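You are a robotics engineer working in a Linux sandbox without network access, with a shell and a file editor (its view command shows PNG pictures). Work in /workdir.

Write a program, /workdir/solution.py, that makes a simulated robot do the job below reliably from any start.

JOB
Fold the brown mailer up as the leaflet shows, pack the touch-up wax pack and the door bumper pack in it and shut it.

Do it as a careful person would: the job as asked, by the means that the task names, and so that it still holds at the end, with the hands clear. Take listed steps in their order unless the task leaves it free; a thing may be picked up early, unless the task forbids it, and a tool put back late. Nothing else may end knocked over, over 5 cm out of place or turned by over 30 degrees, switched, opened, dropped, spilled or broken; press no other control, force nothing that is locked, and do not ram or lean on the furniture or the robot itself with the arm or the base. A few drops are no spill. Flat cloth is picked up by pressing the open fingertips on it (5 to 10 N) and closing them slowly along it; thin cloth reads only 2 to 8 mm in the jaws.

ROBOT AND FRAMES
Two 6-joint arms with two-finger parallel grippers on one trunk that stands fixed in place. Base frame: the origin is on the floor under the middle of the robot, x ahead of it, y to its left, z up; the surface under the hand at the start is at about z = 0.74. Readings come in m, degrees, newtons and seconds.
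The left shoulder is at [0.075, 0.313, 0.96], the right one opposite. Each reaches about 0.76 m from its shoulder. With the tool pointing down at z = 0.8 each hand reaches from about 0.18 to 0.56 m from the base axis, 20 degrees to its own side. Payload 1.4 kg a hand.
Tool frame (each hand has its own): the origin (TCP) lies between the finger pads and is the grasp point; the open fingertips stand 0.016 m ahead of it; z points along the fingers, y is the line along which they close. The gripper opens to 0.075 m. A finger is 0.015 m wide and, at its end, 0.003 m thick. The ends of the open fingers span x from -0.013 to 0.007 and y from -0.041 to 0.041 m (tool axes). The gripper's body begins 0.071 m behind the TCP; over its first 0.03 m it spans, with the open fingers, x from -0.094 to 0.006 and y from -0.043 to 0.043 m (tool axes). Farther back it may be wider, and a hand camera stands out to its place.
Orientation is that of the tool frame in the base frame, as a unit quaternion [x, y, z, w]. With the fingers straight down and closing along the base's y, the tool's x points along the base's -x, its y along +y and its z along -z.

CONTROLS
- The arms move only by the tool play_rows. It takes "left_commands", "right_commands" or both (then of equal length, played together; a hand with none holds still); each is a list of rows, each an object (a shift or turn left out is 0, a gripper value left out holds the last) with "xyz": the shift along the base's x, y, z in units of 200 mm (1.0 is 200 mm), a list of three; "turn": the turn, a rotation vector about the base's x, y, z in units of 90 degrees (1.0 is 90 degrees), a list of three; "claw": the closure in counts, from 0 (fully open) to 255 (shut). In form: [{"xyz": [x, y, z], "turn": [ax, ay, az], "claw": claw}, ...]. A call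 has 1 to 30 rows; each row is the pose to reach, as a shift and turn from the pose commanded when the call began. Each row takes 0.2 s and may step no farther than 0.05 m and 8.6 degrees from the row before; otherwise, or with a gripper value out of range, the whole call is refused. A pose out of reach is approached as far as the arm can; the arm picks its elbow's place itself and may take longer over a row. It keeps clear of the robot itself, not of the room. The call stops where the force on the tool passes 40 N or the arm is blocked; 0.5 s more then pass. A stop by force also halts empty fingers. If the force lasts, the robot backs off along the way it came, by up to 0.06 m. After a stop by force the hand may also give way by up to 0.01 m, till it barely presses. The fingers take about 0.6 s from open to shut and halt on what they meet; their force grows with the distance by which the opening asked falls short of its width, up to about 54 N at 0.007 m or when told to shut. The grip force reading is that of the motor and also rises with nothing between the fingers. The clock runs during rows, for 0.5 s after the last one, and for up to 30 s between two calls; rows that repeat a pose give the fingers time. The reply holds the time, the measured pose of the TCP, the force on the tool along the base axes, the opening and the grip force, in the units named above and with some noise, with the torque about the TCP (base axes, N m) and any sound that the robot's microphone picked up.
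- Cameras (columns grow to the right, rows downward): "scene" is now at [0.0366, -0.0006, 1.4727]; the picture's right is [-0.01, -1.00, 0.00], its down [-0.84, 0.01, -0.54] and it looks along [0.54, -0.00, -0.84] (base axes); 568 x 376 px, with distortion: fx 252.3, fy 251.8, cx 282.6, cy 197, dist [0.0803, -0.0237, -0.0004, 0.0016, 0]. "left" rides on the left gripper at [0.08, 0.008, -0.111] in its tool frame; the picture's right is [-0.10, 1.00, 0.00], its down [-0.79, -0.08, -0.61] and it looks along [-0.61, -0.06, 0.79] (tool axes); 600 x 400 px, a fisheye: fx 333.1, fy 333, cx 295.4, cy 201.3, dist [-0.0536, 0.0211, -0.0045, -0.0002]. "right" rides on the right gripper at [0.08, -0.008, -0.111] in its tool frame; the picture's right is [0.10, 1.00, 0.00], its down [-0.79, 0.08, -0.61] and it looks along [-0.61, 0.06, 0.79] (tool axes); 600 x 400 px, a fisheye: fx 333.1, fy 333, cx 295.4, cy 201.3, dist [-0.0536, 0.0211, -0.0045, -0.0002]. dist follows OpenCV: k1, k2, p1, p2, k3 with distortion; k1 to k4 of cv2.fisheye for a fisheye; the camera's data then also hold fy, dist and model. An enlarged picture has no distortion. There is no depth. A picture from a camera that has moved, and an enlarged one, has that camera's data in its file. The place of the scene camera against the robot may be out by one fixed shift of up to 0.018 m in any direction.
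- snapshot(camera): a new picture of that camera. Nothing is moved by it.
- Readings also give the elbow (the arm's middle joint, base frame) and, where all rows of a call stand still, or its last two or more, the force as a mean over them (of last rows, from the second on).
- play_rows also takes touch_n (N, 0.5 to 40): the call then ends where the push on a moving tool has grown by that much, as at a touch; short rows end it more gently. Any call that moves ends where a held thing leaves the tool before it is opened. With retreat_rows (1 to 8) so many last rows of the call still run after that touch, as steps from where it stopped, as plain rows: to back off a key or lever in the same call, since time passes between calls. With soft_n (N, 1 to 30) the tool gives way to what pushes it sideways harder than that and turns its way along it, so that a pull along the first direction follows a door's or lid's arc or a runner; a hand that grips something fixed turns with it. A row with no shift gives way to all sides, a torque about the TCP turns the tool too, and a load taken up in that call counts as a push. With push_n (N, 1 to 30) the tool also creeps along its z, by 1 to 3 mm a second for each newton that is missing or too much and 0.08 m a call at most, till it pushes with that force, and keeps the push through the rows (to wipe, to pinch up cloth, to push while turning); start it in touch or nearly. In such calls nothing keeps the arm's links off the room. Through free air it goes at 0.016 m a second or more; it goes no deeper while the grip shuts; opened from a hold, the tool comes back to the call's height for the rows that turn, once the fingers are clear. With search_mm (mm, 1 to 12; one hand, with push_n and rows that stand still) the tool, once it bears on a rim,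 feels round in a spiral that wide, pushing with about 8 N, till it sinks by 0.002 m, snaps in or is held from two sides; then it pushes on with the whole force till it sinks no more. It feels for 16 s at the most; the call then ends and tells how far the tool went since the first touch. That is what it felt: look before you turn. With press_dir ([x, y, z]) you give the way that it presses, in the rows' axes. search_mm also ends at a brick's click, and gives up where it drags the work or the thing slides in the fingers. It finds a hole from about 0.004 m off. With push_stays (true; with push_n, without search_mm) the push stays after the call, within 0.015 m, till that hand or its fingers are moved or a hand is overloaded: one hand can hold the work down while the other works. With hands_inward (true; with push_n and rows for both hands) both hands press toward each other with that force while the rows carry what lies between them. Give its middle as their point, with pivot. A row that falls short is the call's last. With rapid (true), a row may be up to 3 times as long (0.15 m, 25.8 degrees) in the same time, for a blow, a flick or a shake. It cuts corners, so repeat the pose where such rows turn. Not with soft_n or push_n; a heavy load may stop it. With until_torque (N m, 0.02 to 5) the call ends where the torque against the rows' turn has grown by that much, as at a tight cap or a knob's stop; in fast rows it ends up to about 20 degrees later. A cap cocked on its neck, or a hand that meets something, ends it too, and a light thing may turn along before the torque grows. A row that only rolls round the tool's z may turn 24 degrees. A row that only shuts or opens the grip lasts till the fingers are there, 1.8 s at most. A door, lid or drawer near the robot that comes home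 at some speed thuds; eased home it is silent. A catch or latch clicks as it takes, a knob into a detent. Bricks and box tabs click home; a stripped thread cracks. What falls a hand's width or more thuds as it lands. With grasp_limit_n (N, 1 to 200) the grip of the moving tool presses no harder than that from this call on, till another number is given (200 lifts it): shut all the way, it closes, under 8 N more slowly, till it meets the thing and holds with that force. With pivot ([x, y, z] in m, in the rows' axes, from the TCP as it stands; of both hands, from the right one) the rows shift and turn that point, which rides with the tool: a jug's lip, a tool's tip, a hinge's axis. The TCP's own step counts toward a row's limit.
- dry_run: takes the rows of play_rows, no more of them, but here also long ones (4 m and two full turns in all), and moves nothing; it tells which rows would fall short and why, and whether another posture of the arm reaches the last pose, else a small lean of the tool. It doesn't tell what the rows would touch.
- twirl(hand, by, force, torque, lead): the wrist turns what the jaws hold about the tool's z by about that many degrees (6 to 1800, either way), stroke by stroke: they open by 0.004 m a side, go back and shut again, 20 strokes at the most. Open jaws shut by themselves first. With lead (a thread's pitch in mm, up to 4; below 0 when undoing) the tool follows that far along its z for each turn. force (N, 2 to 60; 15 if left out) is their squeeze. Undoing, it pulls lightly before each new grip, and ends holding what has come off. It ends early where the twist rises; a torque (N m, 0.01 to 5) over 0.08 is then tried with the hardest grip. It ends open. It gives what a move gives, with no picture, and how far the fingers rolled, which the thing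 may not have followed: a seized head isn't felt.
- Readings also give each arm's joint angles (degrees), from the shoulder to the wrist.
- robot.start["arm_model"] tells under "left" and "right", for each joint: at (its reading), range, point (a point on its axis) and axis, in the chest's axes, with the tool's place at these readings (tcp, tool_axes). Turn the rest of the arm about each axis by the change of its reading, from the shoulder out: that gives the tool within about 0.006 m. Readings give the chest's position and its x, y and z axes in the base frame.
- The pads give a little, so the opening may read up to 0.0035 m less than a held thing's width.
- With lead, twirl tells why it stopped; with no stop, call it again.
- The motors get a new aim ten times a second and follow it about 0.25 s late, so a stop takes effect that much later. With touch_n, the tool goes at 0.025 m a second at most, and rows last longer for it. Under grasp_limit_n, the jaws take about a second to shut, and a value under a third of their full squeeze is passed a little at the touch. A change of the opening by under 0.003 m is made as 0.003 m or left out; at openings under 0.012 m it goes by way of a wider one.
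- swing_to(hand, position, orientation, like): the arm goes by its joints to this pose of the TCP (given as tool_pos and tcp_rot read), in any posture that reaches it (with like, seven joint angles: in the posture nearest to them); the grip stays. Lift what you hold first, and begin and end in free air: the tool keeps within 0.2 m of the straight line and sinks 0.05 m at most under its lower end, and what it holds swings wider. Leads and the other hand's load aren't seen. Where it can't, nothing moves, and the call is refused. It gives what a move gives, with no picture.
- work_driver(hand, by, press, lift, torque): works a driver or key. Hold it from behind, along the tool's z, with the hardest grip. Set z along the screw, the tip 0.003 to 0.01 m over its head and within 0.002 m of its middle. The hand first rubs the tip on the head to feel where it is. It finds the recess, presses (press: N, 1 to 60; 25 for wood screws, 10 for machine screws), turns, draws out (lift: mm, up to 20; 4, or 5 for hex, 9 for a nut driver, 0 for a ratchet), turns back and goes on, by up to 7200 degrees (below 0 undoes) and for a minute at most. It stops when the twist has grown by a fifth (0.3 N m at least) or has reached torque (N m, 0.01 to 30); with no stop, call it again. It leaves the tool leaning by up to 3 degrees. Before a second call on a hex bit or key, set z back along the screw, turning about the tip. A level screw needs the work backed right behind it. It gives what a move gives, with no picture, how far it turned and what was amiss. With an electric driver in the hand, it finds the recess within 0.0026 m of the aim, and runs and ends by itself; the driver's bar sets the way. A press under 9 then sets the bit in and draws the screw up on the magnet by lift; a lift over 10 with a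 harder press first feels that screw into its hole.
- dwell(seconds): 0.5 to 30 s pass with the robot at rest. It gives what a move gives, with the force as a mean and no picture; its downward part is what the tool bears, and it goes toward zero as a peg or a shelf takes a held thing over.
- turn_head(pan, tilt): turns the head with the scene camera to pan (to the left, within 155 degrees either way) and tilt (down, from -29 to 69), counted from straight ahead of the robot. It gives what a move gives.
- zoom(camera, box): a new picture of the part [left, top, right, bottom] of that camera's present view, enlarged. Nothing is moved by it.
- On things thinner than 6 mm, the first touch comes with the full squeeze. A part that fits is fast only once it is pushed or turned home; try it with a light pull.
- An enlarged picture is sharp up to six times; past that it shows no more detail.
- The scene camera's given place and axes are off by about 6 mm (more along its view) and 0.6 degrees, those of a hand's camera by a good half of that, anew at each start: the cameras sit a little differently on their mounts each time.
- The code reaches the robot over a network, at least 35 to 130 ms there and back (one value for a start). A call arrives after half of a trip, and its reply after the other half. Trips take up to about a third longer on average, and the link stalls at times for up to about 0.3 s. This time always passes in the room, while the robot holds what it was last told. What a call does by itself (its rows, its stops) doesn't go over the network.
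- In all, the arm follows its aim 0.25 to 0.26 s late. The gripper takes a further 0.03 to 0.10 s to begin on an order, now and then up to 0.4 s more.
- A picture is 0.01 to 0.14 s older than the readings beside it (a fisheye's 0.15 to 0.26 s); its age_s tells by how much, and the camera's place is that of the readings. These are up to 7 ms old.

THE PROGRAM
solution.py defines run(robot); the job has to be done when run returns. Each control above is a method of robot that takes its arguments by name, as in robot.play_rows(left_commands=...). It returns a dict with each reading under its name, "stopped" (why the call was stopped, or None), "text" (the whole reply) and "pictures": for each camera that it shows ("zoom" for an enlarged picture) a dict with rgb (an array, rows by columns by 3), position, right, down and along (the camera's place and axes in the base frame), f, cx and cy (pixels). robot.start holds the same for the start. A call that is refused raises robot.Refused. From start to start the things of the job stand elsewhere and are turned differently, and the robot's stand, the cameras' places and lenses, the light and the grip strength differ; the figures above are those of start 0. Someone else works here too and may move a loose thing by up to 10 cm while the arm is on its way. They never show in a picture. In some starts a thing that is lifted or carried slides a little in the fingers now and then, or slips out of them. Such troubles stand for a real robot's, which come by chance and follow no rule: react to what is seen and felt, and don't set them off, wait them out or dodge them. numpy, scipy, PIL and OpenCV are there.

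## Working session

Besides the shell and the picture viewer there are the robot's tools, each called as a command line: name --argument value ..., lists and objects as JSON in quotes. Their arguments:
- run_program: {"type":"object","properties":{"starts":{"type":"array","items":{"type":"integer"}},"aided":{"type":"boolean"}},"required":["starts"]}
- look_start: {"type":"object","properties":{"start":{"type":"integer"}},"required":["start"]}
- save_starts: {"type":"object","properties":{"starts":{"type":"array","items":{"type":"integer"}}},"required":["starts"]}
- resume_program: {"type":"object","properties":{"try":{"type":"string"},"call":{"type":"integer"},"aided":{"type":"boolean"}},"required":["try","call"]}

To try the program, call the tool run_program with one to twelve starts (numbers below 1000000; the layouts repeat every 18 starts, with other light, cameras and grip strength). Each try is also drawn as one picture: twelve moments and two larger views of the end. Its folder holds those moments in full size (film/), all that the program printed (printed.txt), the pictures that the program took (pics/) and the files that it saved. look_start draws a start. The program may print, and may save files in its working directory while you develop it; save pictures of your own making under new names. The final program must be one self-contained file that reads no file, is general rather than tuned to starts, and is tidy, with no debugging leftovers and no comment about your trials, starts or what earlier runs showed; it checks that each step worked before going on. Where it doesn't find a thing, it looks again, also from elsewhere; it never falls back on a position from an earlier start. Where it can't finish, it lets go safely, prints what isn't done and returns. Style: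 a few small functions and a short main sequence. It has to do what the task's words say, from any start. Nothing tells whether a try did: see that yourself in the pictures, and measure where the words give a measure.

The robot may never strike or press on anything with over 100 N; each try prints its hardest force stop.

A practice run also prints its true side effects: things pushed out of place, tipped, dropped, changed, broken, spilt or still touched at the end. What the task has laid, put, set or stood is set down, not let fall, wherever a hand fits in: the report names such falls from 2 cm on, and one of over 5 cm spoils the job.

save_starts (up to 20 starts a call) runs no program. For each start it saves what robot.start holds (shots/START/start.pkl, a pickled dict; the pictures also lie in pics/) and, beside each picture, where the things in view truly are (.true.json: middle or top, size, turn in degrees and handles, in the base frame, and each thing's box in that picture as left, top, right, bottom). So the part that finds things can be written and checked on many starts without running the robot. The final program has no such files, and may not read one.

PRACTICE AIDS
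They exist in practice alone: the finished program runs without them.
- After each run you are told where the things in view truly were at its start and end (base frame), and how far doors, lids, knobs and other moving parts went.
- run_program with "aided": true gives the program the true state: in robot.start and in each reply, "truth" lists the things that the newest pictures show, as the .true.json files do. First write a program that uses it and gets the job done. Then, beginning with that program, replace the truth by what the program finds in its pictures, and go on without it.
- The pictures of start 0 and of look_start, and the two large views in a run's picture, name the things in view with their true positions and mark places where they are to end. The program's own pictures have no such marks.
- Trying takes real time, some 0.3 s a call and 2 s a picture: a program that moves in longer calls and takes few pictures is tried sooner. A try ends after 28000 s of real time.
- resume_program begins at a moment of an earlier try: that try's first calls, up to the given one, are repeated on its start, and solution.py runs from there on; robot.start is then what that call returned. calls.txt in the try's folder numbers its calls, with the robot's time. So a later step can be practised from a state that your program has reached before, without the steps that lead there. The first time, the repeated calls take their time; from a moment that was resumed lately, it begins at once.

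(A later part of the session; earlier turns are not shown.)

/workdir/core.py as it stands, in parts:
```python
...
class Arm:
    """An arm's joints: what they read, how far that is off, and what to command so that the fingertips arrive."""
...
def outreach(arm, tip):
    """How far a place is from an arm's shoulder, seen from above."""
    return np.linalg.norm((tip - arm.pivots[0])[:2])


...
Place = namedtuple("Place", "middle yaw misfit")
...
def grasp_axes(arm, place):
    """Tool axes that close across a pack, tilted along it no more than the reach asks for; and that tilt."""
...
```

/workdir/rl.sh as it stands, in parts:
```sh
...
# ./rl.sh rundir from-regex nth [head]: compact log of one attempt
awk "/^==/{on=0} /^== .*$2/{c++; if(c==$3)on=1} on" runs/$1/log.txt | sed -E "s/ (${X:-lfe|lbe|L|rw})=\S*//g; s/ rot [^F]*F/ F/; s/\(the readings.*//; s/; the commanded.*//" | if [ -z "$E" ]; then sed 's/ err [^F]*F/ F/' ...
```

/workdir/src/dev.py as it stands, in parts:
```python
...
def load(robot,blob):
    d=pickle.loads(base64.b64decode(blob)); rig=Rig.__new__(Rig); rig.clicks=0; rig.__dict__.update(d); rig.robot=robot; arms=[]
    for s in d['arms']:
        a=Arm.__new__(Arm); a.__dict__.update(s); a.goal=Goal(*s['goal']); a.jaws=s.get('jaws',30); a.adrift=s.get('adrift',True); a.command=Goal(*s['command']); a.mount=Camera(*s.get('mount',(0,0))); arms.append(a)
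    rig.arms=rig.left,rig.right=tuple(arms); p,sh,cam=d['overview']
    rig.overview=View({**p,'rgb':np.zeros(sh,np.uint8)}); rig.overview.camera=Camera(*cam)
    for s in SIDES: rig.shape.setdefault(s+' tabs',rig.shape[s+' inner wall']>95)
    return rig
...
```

```bash
cd /workdir; python3 t_d.py "(360,370,380)" "(10,15,20)" tuck; sed -n '/^== 387/,/^== 475/p' runs/100_start8/log.txt | sed -E 's/ (lfe|lbe|rfe|rbe|ro|rt|ri|lo|lt|li|F|B|rw)=\S*//g; s/ rot [^F]*F/ F/; s/ (touch-up wax|door bumper) pack//' | cut -c1-170; sed -n '/^== 051/,/^== 079/p' runs/100_start6/log.txt | sed -E 's/ rot [^F]*F/ F/; s/ (touch-up wax|door bumper) pack//' | cut -c1-150
```

```text
tuck yaws (10, 15, 20) 360: . rj4-6 rj4-18 | 370: rj4-0 rj4-10 rmi-56 | 380: rj4-3 rj4-14 rj4-99
== 387_stow_pack_t
  pack_in 421.7 374.3 749.0 116 5.8
  pack_in 421.4 374.1 749.0 116 4.1
  pack_in 419.9 371.3 749.0 114 3.9
392 table l tip 33.2 371.6 15.7 err -2.1 -1.6 19.7 F -3 -1 18 w 74.7
394 closed g0 l tip 33.7 373.3 21.8 err -1.6 0.1 0.1 F -0 -0 -2 w 0.0
395 carried g0 l tip 32.7 372.9 35.9 err -2.6 -0.2 -1.8 F 0 0 -2 w 0.0
TROUBLE the is not in the fingers
398 SV 386 -2 0 d(-1 -1 +0.1) ag 0.26
  pack_in 
== 399_stow_pack_t
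  pack_in 376.3 412.2 749.0 114 4.7
  pack_in 376.3 413.7 749.0 116 4.2
  pack_in 372.9 410.2 749.0 114 3.5
404 table l tip -15.6 411.7 1.3 err -3.7 -0.7 5.3 F 2 -1 10 w 74.7
406 closed g9 l tip -11.5 412.5 7.1 err 0.3 0.2 -0.3 F 2 0 -0 w 44.3
407 carried g8 l tip -15.2 412.5 20.7 err -3.4 0.2 -2.6 F 0 -0 -5 w 44.3
408 carried g9 l tip -9.5 261.0 27.1 err -4.5 1.0 -2.9 F 3 1 -3 w 44.3
409 carried g9 l tip -8.1 8.2 97.1 err -3.1 0.2 -2.9 F -2 4 -0 w 44.3
410 down l tip 4.7 9.1 12.9 err -4.3 1.1 1.1 F -7 6 5 w 44.3
411 open l tip 7.5 8.2 11.9 err -1.5 0.2 0.1 F -3 2 2 w 53.3
415 SV 386 -2 0 d(-0 -1 +0.0) ag 0.24
  pack_in 391.5 4.9 751.8 90 5.3
  in box 5.9 6.9 90.0
== 416_stow_pack_d
  pack_in 
  pack_in 562.2 -396.4 749.0 76 3.2
  pack_in 561.9 -395.6 749.0 76 2.4
  pack_in 563.7 -395.4 749.0 76 2.5
TROUBLE a pack lies out of reach
422 play_rows None ['right hand out of reach, approached as far as the arm can: row 8 (row 8: joint 4 at its end (1 is at the shoulder); short by 0.021 m and 6.0 degrees)
423 play_rows None ['right hand out of reach, approached as far as the arm can: row 5 (row 5: joint 4 at its end (1 is at the shoulder); short by 0.005 m and 2.0 degrees)
424 play_rows None ['right hand out of reach, approached as far as the arm can: row 5 (row 5: joint 4 at its end (1 is at the shoulder); short by 0.006 m and 1.0 degrees)
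426 SV 385 -2 0 d(-0 -1 +0.0) ag 0.25
  pack_in 
== 427_stow_pack_d
  pack_in 
  pack_in 561.8 -395.9 749.0 76 3.2
  pack_in 561.5 -395.7 749.0 76 2.2
  pack_in 563.7 -395.6 749.0 76 2.4
TROUBLE a pack lies out of reach
433 play_rows None ['right hand out of reach, approached as far as the arm can: row 8 (row 8: joint 4 at its end (1 is at the shoulder); short by 0.021 m and 6.0 degrees)
434 play_rows None ['right hand out of reach, approached as far as the arm can: row 5 (row 5: joint 4 at its end (1 is at the shoulder); short by 0.008 m and 1.0 degrees)
435 play_rows None ['right hand out of reach, approached as far as the arm can: row 5 (row 5: joint 4 at its end (1 is at the shoulder); short by 0.006 m and 2.0 degrees)
437 SV 386 -2 0 d(-0 -1 +0.0) ag 0.25
  pack_in 
== 438_stow_pack_d
  pack_in 
  pack_in 561.8 -396.0 749.0 76 3.2
  pack_in 561.5 -395.7 749.0 76 2.2
  pack_in 563.0 -395.1 749.0 76 2.6
444 table r tip 173.3 -388.1 -0.2 err -3.8 5.1 3.8 F 8 -3 4 w 75.0
446 closed g11 r tip 178.6 -389.8 13.9 err 1.5 3.4 8.1 F 7 -1 0 w 50.8
447 carried g11 r tip 174.2 -388.4 20.6 err -3.0 4.8 -1.2 F 0 -0 -2 w 50.8
448 play_rows None ['right hand out of reach, approached as far as the arm can: row 6 (row 6: joint 6 at its end (1 is at the shoulder); short by 0.007 m and 5.0 degrees)
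TROUBLE a move was cut short (out of reach)
450 carried g11 r tip -4.7 -368.3 112.1 err 1.2 -0.3 7.2 F 4 0 -0 w 50.8
456 SV 386 -2 0 d(-0 -1 +0.0) ag 0.25
  pack_in 
== 457_stow_pack_d
  pack_in 
  pack_in 377.4 -371.9 749.0 50 2.9
  pack_in 378.1 -372.3 749.0 50 2.3
  pack_in 377.3 -371.7 749.0 50 2.3
463 table r tip -7.7 -367.1 3.1 err 0.7 2.6 7.1 F -2 1 5 w 74.7
465 closed g11 r tip -4.4 -368.3 18.3 err 4.0 1.4 9.2 F 3 -0 -0 w 50.5
466 carried g11 r tip -8.0 -368.9 32.4 err 0.5 0.8 7.3 F -0 0 -2 w 50.5
467 carried g11 r tip -4.4 -258.0 35.6 err 0.6 2.0 5.6 F 3 1 -2 w 50.5
468 carried g11 r tip -3.7 -7.6 106.2 err 1.3 0.4 6.2 F -5 -9 -1 w 50.5
469 down r tip 10.4 -7.1 42.3 err 1.4 0.9 12.5 F -1 -0 6 w 50.5
470 open r tip 10.8 -8.1 38.1 err 1.8 -0.1 8.3 F -1 -0 2 w 59.5
474 SV 385 -2 0 d(-0 -1 +0.0) ag 0.25
  pack_in 398.1 -11.9 769.8 90 2.3
  in box 12.6 -10.0 90.0
== 475_fold_wing_l
== 051_clear_pack_t
  pack_in 424.5 263.3 749.0 92 4.1
54 table l tip -23.6 350.6 -0.1 err -3.5 -2.0 3.9 F -3 -1 9 w 74.9
56 closed g0 l tip -22.5 351.7 4.5 err -2.4 -0.9 -1.4 F 1 -1 -2 w 0.0
57 carried g0 l tip -21.1 351.9 20.3 err -1.0 -0.7 -1.5 F -1 -0 -2 w 0.0
TROUBLE the is not in the fingers
60 SV 304 -69 -23 d(+0 +0 -0.0) ag 0.16
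  pack_in 330.1 285.1 749.0 102 9.3
  pack_in 335.7 288.9 749.0 94 3.5
== 062_clear_pack_t
  pack_in 337.4 290.7 749.0 94 3.7
65 table l tip -112.8 341.5 0.8 err -1.9 -2.0 4.8 F -2 -3 13 w 74.5
67 closed g12 l tip -110.6 343.2 7.3 err 0.3 -0.2 0.5 F 1 0 0 w 44.1
68 carried g12 l tip -111.9 342.9 21.0 err -1.0 -0.6 -1.8 F 0 1 -4 w 44.1
69 carried g12 l tip -68.0 447.5 21.7 err -1.8 -1.4 -1.2 F -4 -4 0 w 44.1
74 SV 304 -69 -23 d(+0 -0 -0.0) ag 0.17
  pack_in 408.3 363.0 749.0 106 10.7
  pack_in 415.3 369.0 749.0 94 3.4
  pack_in 
  pack_in 450.8 -466.0 749.0 0 2.9
  pack_in 450.7 -466.7 749.0 0 2.0
== 079_slide
```

```bash
cd /workdir; ls shots | tr '\n' ' '; python3 - <<'E'
import json,glob,pickle,numpy as np
from core import *
import core
d=pickle.load(open('runs/100_start7/ck_267_roll_side_r.pkl','rb')); arms=[]
for s in d['arms']:
    a=Arm.__new__(Arm); a.__dict__.update(s); arms.append(a)
for k in range(18):
    f=glob.glob('shots/%d/**/*scene*.true.json'%k,recursive=True)
    if not f: continue
    T=json.load(open(f[0])); T=T if isinstance(T,list) else T.get('things',T); out=[]
    for t in T:
        if t['name'].endswith('pack'):
            c=np.array(t['centre'])*1e3; a=arms[int(c[1]<0)]
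            try: tilt=grasp_axes(a,Place(c,t['yaw']%180,0))[1]
            except Trouble: tilt='X'
            out.append('%s (%.0f %.0f) y%.0f r%.0f t%s'%(t['name'][0],c[0],c[1],t['yaw']%180,outreach(a,c),tilt))
    print(k,*out,sep='  ')
E
```

```text
0 1 10 11 12 13 14 15 16 17 2 3 4 5 6 7 8 9 0  t (494 355) y70 r437 t0  d (508 -324) y108 r449 t0
1  t (478 242) y40 r422 t0  d (482 -433) y128 r443 t0
2  t (554 341) y12 r496 t10  d (527 -211) y29 r476 t5
3  t (411 267) y41 r353 t0  d (466 -354) y37 r410 t0
4  t (447 283) y17 r387 t0  d (393 -366) y134 r340 t0
5  t (443 440) y72 r408 t0  d (470 -278) y114 r411 t0
6  t (434 258) y93 r376 t0  d (446 -473) y178 r423 t0
7  t (524 394) y113 r473 t0  d (547 -296) y51 r487 t5
8  t (571 252) y114 r513 t15  d (568 -398) y76 r518 tX
9  t (375 379) y165 r325 t0  d (352 -286) y44 r293 t0
10  t (502 408) y146 r455 t0  d (560 -247) y70 r503 t5
11  t (473 249) y162 r416 t0  d (513 -408) y157 r466 t0
12  t (463 400) y107 r415 t0  d (495 -310) y9 r435 t0
13  t (491 249) y37 r434 t0  d (507 -299) y75 r447 t0
14  t (396 398) y86 r350 t0  d (469 -270) y146 r410 t0
15  t (457 304) y56 r397 t0  d (457 -430) y15 r418 t0
16  t (526 365) y117 r470 t0  d (553 -285) y124 r493 t5
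17  t (446 342) y31 r388 t0  d (493 -341) y10 r435 t0
```

```bash
cd /workdir; ls; wc -l src/*.py; cat x.py; cat mk.sh
```

```text
__pycache__
chk.py
cl.sh
core.py
d1.py
d2.py
d3.py
d4.py
e.py
fake.py
fitj.py
forces.py
l.sh
lib.py
log.txt
mk.sh
old
ov.py
pics
pl.sh
rl.sh
runs
shots
sm.sh
solution.py
src
start0
sv.py
t.py
t1.py
t10.py
t2.py
t3.py
t4.py
t5.py
t6.py
t7.py
t8.py
t9.py
t_a.py
t_b.py
t_c.py
t_cal.py
t_cal2.py
t_cal3.py
t_cal4.py
t_d.py
t_e.py
t_f.py
t_g.py
t_h.py
t_m.py
t_p.py
t_q.py
t_r.py
t_s.py
tmp
tools.py
v.py
vis.py
x.py
x_whole.py
xc.py
  159 src/a_model.py
  153 src/b_sight.py
  204 src/c_arm.py
  263 src/d_calib.py
   70 src/dev.py
  159 src/e_steps.py
  188 src/f_fold.py
  157 src/g_pack.py
   86 src/h_shut.py
  134 src/i_main.py
 1573 total
STOP='stow_pack'; PEEK=False; FINE=('F','B','rt','ri','ro','lt','li','lo')
_roll=roll_side
def roll_side(rig,arm):
    global PEEK
    PEEK=True
    try: r=_roll(rig,arm)
    finally: PEEK=False
    return r
experiment=whole
TRIES=2
#!/bin/bash
# ./mk.sh [checkpoint files or NNN_K:CALL]
cd /workdir; cat src/[a-i]_*.py > core.py
{ cat core.py src/dev.py xc.py x.py; echo "CHECKPOINTS=["
for a in "$@"; do f=$a; if [[ $a == *:* ]]; then r=${a%%:*}; f=$(ls runs/${r%%_*}_start${r##*_}/ck_$(printf %03d ${a##*:})_*.pkl | head -1); fi; echo "'$(base64 -w0 $f)',"; done; echo "]"; } > solution.py
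python3 -m py_compile solution.py
```

```bash
cd /workdir; cat src/c_arm.py src/e_steps.py
```

```text
# ---------------------------------------------------------------- arms

Goal = namedtuple("Goal", "tip axes force jaws lever", defaults=(np.zeros(3), None, 0))
JOINTS = [0, 1, 3, 4, 5, 6]
TIP = 16.0
PALM = 87.0
OPEN = 75.0
DOWN = spin(0, 180, 0)
STIFFNESS = np.radians([80, 80, 80, 10, 10, 10])
FRICTION = np.array([0.27, 0.65, 0.53, 0.42, 0.42, 0.38])
MOST_GIVE = 17.5
FLEX = np.array([0.12, 0.12, 0.15, 0.3, 0.5, 0.5])


class Arm:
    """An arm's joints: what they read, how far that is off, and what to command so that the fingertips arrive."""

    def __init__(self, side, start):
        model, chest = start["arm_model"][side], np.array(start["chest axes"]).T
        self.side, self.sign = side, SIDES[side]
        self.home, self.limits = np.array(model["at"])[JOINTS], np.array(model["range"])[JOINTS]
        self.pivots = (np.array(model["point"])[JOINTS] @ chest.T + start["chest position"]) * 1e3
        self.shafts = unit(np.array(model["axis"])[JOINTS] @ chest.T)
        self.axes = Rotation.from_matrix(chest @ np.array(model["tool_axes"]).T).as_matrix()
        self.tip = (chest @ model["tcp"] + start["chest position"]) * 1e3 + TIP * self.axes[:, 2]
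        self.offsets, self.joints, self.jaws = np.zeros(6), self.home, OPEN
        self.read(start)
        self.restart()

    def read(self, reply):
        self.read_axes = Rotation.from_quat(reply[f"{self.side}_tcp_rot"]).as_matrix()
        self.read_tip = np.array(reply[f"{self.side}_tool_pos"]) * 1e3 + TIP * self.read_axes[:, 2]
        self.joints = self.solve(self.read_tip, self.read_axes, np.array(reply[f"{self.side}_joint angles"])[JOINTS])
        self.width, self.squeeze = reply[f"{self.side}_grip_width"] * 1e3, reply[f"{self.side}_gripper_force"]

    def restart(self):
        """Takes the place where the arm stands as the one that it was sent to, which holds only roughly."""
        self.command, self.aim, self.drift = Goal(self.read_tip, self.read_axes), self.joints, np.zeros(6)
        self.goal, self.adrift = Goal(*self.true_pose()), True

    def chain(self, joints):
        """Fingertip, tool axes, and each joint's pivot and shaft."""
        turn, shift, pivots, shafts = np.eye(3), np.zeros(3), [], []
        for pivot, shaft, angle in zip(self.pivots, self.shafts, joints - self.home):
            pivots.append(turn @ pivot + shift)
            shafts.append(turn @ shaft)
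            turn = turn @ spin(*shaft * angle)
            shift = pivots[-1] - turn @ pivot
        return turn @ self.tip + shift, turn @ self.axes, np.array(pivots), np.array(shafts)

    def solve(self, tip, axes, joints):
        for _ in range(60):
            at, turned, pivots, shafts = self.chain(joints)
            miss = np.r_[tip - at, 4 * turn_between(turned, axes)]
            if np.linalg.norm(miss) < 0.02:
                break
            slopes = np.vstack([np.radians(np.cross(shafts, at - pivots)).T, 4 * shafts.T])
            step = np.linalg.solve(slopes.T @ slopes + 0.01 * np.eye(6), slopes.T @ miss)
            joints = joints + step * min(1, 15 / abs(step).max())
            joints[2] = max(joints[2], 28)
        return joints

    def reaches(self, tip, axes):
        """Whether the arm gets there with a bent elbow and no joint at its stop."""
        joints = self.solve(tip, axes, self.home)
        inside = (joints > self.limits[:, 0] + 8) & (joints < self.limits[:, 1] - 8)
        return inside.all() and joints[2] > 48 and np.linalg.norm(self.chain(joints)[0] - tip) < 1

    def torques(self, joints, force, lever=0):
        """The joint torques (N m) that carry the arm's weight, and those that exert a force so far behind the fingertip."""
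        tip, axes, pivots, shafts = self.chain(joints)
        centres = [pivots[0], *(pivots[1:4] + pivots[2:5]) / 2, pivots[5], tip + axes @ (-30, 0, -116)]
        weights = np.array([0, 9.8, 9.8, 3.9, 3.9, 7.8])
        moments = [weights[k:] @ (centres[k:] - pivots[k]) for k in range(6)]
        return ((shafts * np.cross(moments, (0, 0, 1))).sum(1) / 1e3,
                (shafts * np.cross(tip - lever * axes[:, 2] - pivots, force)).sum(1) / 1e3)

    def bend(self, joints):
        """By how much the true joint angles exceed those that are read."""
        return self.offsets - FLEX * self.torques(joints, np.zeros(3))[0]

    def true_pose(self, joints=None):
        joints = self.joints if joints is None else joints
        return self.chain(joints + self.bend(joints))[:2]

    def lead(self, goal):
        """The pose to command for a goal: ahead of it by the joints' friction and by the give under the force."""
        bend = self.bend(self.aim)
        aim = self.solve(goal.tip, goal.axes, self.aim + bend) - bend
        self.drift = np.clip(self.drift + (aim - self.aim) / 0.1, -1, 1)
        self.aim, self.goal = aim, goal
        give = self.torques(aim, goal.force, goal.lever)[1] / STIFFNESS
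        give *= MOST_GIVE / max(MOST_GIVE, np.linalg.norm(give @ self.chain(aim)[3]))
        return Goal(*self.chain(aim + self.drift * FRICTION + give)[:2], jaws=goal.jaws)

    def rows(self, commands):
        """The rows of one call that leads through the commanded poses."""
        (tip, axes, *_), self.command = self.command, commands[-1]
        rows = []
        for command in commands:
            shift = command.tip - tip - TIP * (command.axes - axes)[:, 2]
            rows.append({"xyz": (shift / 200).tolist(), "turn": (turn_between(axes, command.axes) / 90).tolist()})
            if command.jaws is not None:
                rows[-1]["claw"], self.jaws = int(round(255 * (1 - command.jaws / OPEN))), command.jaws
        return rows


def between(start, end, count):
    """Evenly spaced goals after start, up to end."""
    turn = turn_between(start.axes, end.axes)
    opening = end.jaws if start.jaws is None else start.jaws
    return [Goal(start.tip + part * (end.tip - start.tip), spin(*part * turn) @ start.axes,
                 start.force + part * (end.force - start.force),
                 None if end.jaws is None else opening + part * (end.jaws - opening), end.lever)
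            for part in np.arange(1, count + 1) / count]


def in_step(routes, pace, swing):
    """Goals along the arms' routes, as many for each, at most pace (mm) and swing (degrees) apart."""
    def rows_needed(start, end):
        way = np.linalg.norm(end.tip - start.tip) + 2 * np.linalg.norm(end.force - start.force)
        return int(np.ceil(max(1, way / pace, np.linalg.norm(turn_between(start.axes, end.axes)) / swing)))
    paths = {arm: [] for arm in routes}
    for leg in range(1, max(map(len, routes.values()))):
        ends = {arm: (route[min(leg, len(route)) - 1], route[min(leg, len(route) - 1)]) for arm, route in routes.items()}
        count = max(rows_needed(*pair) for pair in ends.values())
        for arm, pair in ends.items():
            paths[arm] += between(*pair, count)
    return paths


class Rig:
    """The robot, its two arms and what is known of the mailer."""

    def __init__(self, robot):
        self.robot = robot
        self.arms = self.left, self.right = Arm("left", robot.start), Arm("right", robot.start)
        self.shape, self.clicks = {}, 0

    def call(self, name, **arguments):
        try:
            reply = getattr(self.robot, name)(**arguments)
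        except self.robot.Refused as refusal:
            raise Trouble(f"{name} was refused ({refusal})") from refusal
        self.clicks += reply["text"].count("click")
        for arm in self.arms:
            if f"{arm.side}_tool_pos" in reply:
                arm.read(reply)
        return reply

    def move(self, routes, pace=30, **options):
        """Leads each arm through its goals; arms move together, goal by goal."""
        paths = in_step({arm: [arm.goal, *route] for arm, route in routes.items()}, pace, min(5.5, pace / 2))
        paths = {arm: [*map(arm.lead, path)] for arm, path in paths.items()}
        resting = {arm: Goal(arm.read_tip, arm.read_axes) for arm in self.arms if arm not in routes}
        while any(paths.values()):
            paths = in_step({arm: [arm.command, *path] for arm, path in paths.items()}, 45, 8)
            reply = self.call("play_rows", **{f"{arm.side}_commands": arm.rows(path[:30]) for arm, path in paths.items()}, **options)
            slipped = re.search(r"row (\d+).*left the tool", reply["stopped"] or "")
            if slipped:
                paths = {arm: paths.get(arm, [])[int(slipped[1]) - 1:] or [arm.command] for arm in self.arms}
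                for arm in self.arms:
                    arm.command, arm.adrift = resting.get(arm, Goal(arm.read_tip, arm.read_axes)), True
            elif reply["stopped"] or "out of reach" in reply["text"]:
                for arm in self.arms if reply["stopped"] else routes:
                    arm.restart()
                raise Trouble(f"a move was cut short ({reply['stopped'] or 'out of reach'})")
            else:
                paths = {arm: path[30:] for arm, path in paths.items()}

    def swing(self, arm, goal):
        """Sends an arm to a goal by its joints, after which its commanded pose is exactly known."""
        arm.aim = arm.home
        tip, axes = arm.lead(goal)[:2]
        reply = self.call("swing_to", hand=arm.side, position=((tip - TIP * axes[:, 2]) / 1e3).tolist(),
                          orientation=Rotation.from_matrix(axes).as_quat().tolist(), like=np.insert(arm.aim, 2, 0).tolist())
        arm.command, arm.adrift = Goal(tip, axes), False
        if reply["stopped"]:
            arm.restart()
            raise Trouble(f"a swing was cut short ({reply['stopped']})")

    def goal(self, tip, axes, force=(0, 0, 0), jaws=0):
        """A goal given in the mailer's frame."""
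        yaw = spin(0, 0, self.shape["yaw"])
        return Goal(yaw @ tip + (self.shape["x"], self.shape["y"], TABLE), yaw @ axes, yaw @ force, jaws)

    def other(self, arm):
        return self.right if arm is self.left else self.left

    def place_of(self, arm):
        """Where an arm's fingertips are in the mailer's frame."""
        tip = arm.true_pose()[0]
        return (tip - (self.shape["x"], self.shape["y"], TABLE)) @ spin(0, 0, self.shape["yaw"])


def posture(arm, lean=0, pitch=0, turn=0, roll=0):
    """Tool axes: the wrist pitched toward the robot, leaned out to its own side and then swung to the front.

    The gripper's bulky side faces away from the robot; a roll of 90 turns it toward the other arm.
    """
    return (spin(0, 0, arm.sign * turn) @ spin(-arm.sign * lean, 0, 0) @ spin(0, -pitch, 0) @ DOWN
            @ spin(0, 0, arm.sign * roll))


# ---------------------------------------------------------------- moving and holding the mailer

def on_table(shape, point):
    return spin(0, 0, shape["yaw"]) @ point + (shape["x"], shape["y"], TABLE)


def outreach(arm, tip):
    """How far a place is from an arm's shoulder, seen from above."""
    return np.linalg.norm((tip - arm.pivots[0])[:2])


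def sliding_spots(rig, target):
    """A spot on the card for each hand: far apart, and in easy reach before and after the slide."""
    def strain(arm, spot):
        places = [on_table(shape, spot) for shape in (rig.shape, target)]
        return max(max(0, 3 * (280 - tip[0]), outreach(arm, tip) - 510, -arm.sign * tip[1]) for tip in places)
    spots = [(0, 195), (0, 125), (30, 125)] + ([(-88, 118), (88, 118), (185, 108)] if rig.shape["back wall"] < 10 else [])
    pairs = [(np.array([*a, CARD]), np.array([b[0], -b[1], CARD])) for a in spots for b in spots]
    best = max(pairs, key=lambda pair: np.linalg.norm(pair[0] - pair[1]) - 5 * sum(map(strain, rig.arms, pair)))
    return dict(zip(rig.arms, best))


def slide(rig, target):
    """Presses a fingertip on either side of the mailer and slides it to the target x, y and yaw."""
    start, target = rig.shape, {**rig.shape, **target}
    stages = [{name: start[name] + part * (target[name] - start[name]) for name in ("x", "y", "yaw")}
              for part in np.linspace(0, 1, 7)]
    routes = {}
    for arm, spot in sliding_spots(rig, target).items():
        tips = [on_table(stage, spot) for stage in stages]
        pulls = 4 * unit(np.gradient(tips, axis=0)) - 8 * UP
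        route = [(tips[0] + 70 * UP, 0 * UP), (tips[0] + 10 * UP, 0 * UP), (tips[0], -8 * UP), *zip(tips, pulls)]
        routes[arm] = [Goal(tip, posture(arm, 15, np.clip((outreach(arm, tip) - 400) / 6, 0, 25), -10), force, 0) for tip, force in route]
    rig.move({arm: route[:1] for arm, route in routes.items()})
    rig.move({arm: route[1:] for arm, route in routes.items()}, 7)
    let_go(rig, *rig.arms)


def let_go(rig, *arms, lift=90):
    """Eases the fingertips' push off where they stand, opens them if they pinch, and draws them back."""
    def route(arm):
        tip, axes, jaws = arm.true_pose()[0], arm.goal.axes, 30 * (arm.width > 1)
        return [Goal(tip, axes, -5 * UP), *[Goal(tip + 2 * UP, axes, jaws=jaws)] * 3, Goal(tip - lift * axes[:, 2], axes)]
    rig.move({arm: route(arm) for arm in arms}, 12)


def hold(rig, arm, spot, axes, force=(0, 0, -20)):
    """Presses the card to the table with a fingertip."""
    rig.move({arm: [rig.goal((*spot, 110), axes)]})
    rig.move({arm: [rig.goal((*spot, 14), axes)]}, 15)
    rig.move({arm: [rig.goal((*spot, CARD), axes, push) for push in (0 * UP, -8 * UP, force)]}, 4)


def on_flap(rig, name, angle, reach, along, behind=0):
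    """In the mailer's frame: the point so far from a flap's crease, along it and behind it, with the flap at an angle."""
    _, hinge, outward, _ = PANELS[name]
    axes, origin = panel_frames({**rig.shape, name: angle, "x": 0, "y": 0, "yaw": 0})[name]
    return origin + axes @ (hinge + reach * outward + along * abs(outward[[1, 0, 2]]) - behind * UP) - TABLE * UP


def pad_goal(rig, point, axes, toward, force=(0, 0, 0), jaws=40):
    """A goal that puts one finger's end at a point, with the other finger toward the given side of it."""
    return rig.goal(point + axes[:, 1] * np.sign(axes[:, 1] @ toward) * jaws / 2, axes, force, abs(jaws))


def pry(rig, arm, name, width, along, axes, force, rise):
    """Lifts a flat flap's edge by the friction of a finger's pad till it stays ajar, then gets the pad under it."""
    inward, edge = -PANELS[name].outward, on_flap(rig, name, 0, width, along, CARD / 2)

    def pad(point, push=(0, 0, 0)):
        return pad_goal(rig, point, axes, inward, push)

    def missed():
        return (arm.true_pose()[0] - arm.goal.tip) @ spin(0, 0, rig.shape["yaw"])

    def landing(push):
        return [pad(edge - 9 * inward + 10 * UP), pad(edge - 9 * inward, -2.5 * UP), pad(edge, push * inward - 2.5 * UP)]

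    def lifted(angle):
        radial, rising = cos(angle) * inward - sin(angle) * UP, sin(angle) * inward + cos(angle) * UP
        return pad(edge + width * (inward - radial) + give * radial, force * (radial + min(0.5, angle / 30) * rising))
    rig.move({arm: [pad(edge - 12 * inward + 70 * UP)]})
    rig.move({arm: [pad(edge - 12 * inward + 12 * UP), pad(edge - 12 * inward - 4 * UP, -4 * UP)]}, 6)
    edge[2] += missed()[2] - 4
    log('pry', name, 'table', edge[2], missed())
    rig.move({arm: landing(force)}, 6)
    start, give = rig.place_of(arm), missed() @ inward
    log('  miss', missed())
    for arc in (3, 10, 20), (28,), (36,), (44,), (52,):
        rig.move({arm: [*map(lifted, arc)]}, 4)
        log('  ', arc[-1], rig.place_of(arm) - start)
        if rig.place_of(arm)[2] - start[2] > rise:
            break
    rig.call("dwell", seconds=4); show(rig, arm, 'pry')
    rig.move({arm: [pad(edge - 10 * inward + 20 * UP), *landing(2)]}, 6)
    show(rig, arm, 'bite')


def push_goal(rig, name, angle, reach, along, behind, axes, force, jaws=0):
    """A goal that pushes a flap shut: with the closed fingers, or with the pad of the trailing one if they are open."""
    point, beyond = (on_flap(rig, name, angle, reach, along, depth) for depth in (behind, behind - 1))
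    return pad_goal(rig, point, axes, -PANELS[name].outward, force * (beyond - point), jaws)


def rim_goal(rig, name, angle, width, along, axes, force, overlap=16):
    """A goal that pushes a flap shut with the pad of one open finger, which reaches so far past the flap's edge."""
    edge, face, beyond = (on_flap(rig, name, angle, width - back, along, depth) for back, depth in ((0, 1.5), (overlap, 1.5), (0, 0.5)))
    point = edge + overlap * axes[:, 2] if axes[:, 2] @ (beyond - edge) < 0 else face
    point[2] = max(point[2], 11)
    return pad_goal(rig, point, axes, -PANELS[name].outward, force * (beyond - edge), 26)


def push_along(rig, arm, route, force, most):
    """Follows goals whose forces are of unit size, pushing as hard as it takes; the holding hand braces against it."""
    holder, held = rig.other(arm), rig.other(arm).goal
    for goal in route:
        for _ in range(3):
            brace = held._replace(force=held.force - 0.6 * force * goal.force * (1, 1, 0))
            rig.move({arm: [goal._replace(force=force * goal.force)], holder: [brace]}, 8)
            lag, spare = (goal.tip - arm.true_pose()[0]) @ goal.force, most - force
            force = np.clip(force + lag / 4 + most / 20, 0, most)
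            show(rig, arm, 'f%.1f' % force)
            if lag < 5 or spare < 0.5:
                break
    return held


def overbend(rig, arm, route, force, most):
    """Follows a route that folds a flap well past square, waits for the crease to take a set, and eases back."""
    held = push_along(rig, arm, route, force, most)
    rig.call("dwell", seconds=8); peek(rig, 'bent', (0, 0, 50), 220)
    back = [goal._replace(force=0 * UP) for goal in route[-2:len(route) // 3:-1]]
    rig.move({arm: back, rig.other(arm): [held]}, 10)


def draw_back(rig, arm, distance=80):
    """Draws the fingers back along their length."""
    rig.move({arm: [arm.goal._replace(tip=arm.goal.tip - distance * arm.goal.axes[:, 2], force=0 * UP)]}, 15)


def enter(rig, arm, goal, distance=80):
    """Brings the fingers to a goal along their length."""
    rig.move({arm: [goal._replace(tip=goal.tip - distance * goal.axes[:, 2], force=0 * UP)]})
    rig.move({arm: [goal]}, 12)


def hold_floor(rig, arm):
    hold(rig, arm, (-17, arm.sign * 25), posture(arm, 9, 18), -19 * UP)


def wall_grip(rig, arm, height, press=0, jaws=0, pitch=38):
    """A goal with the fingers on either side of a side wall."""
    return rig.goal((-3, arm.sign * 90, height), posture(arm, 0, pitch), press * np.array([0.2, 0, -1]), jaws)


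def hold_side_flap(rig, arm, u):
    hold(rig, arm, (u, arm.sign * 138), posture(arm, 39, -4), -18 * UP)
```

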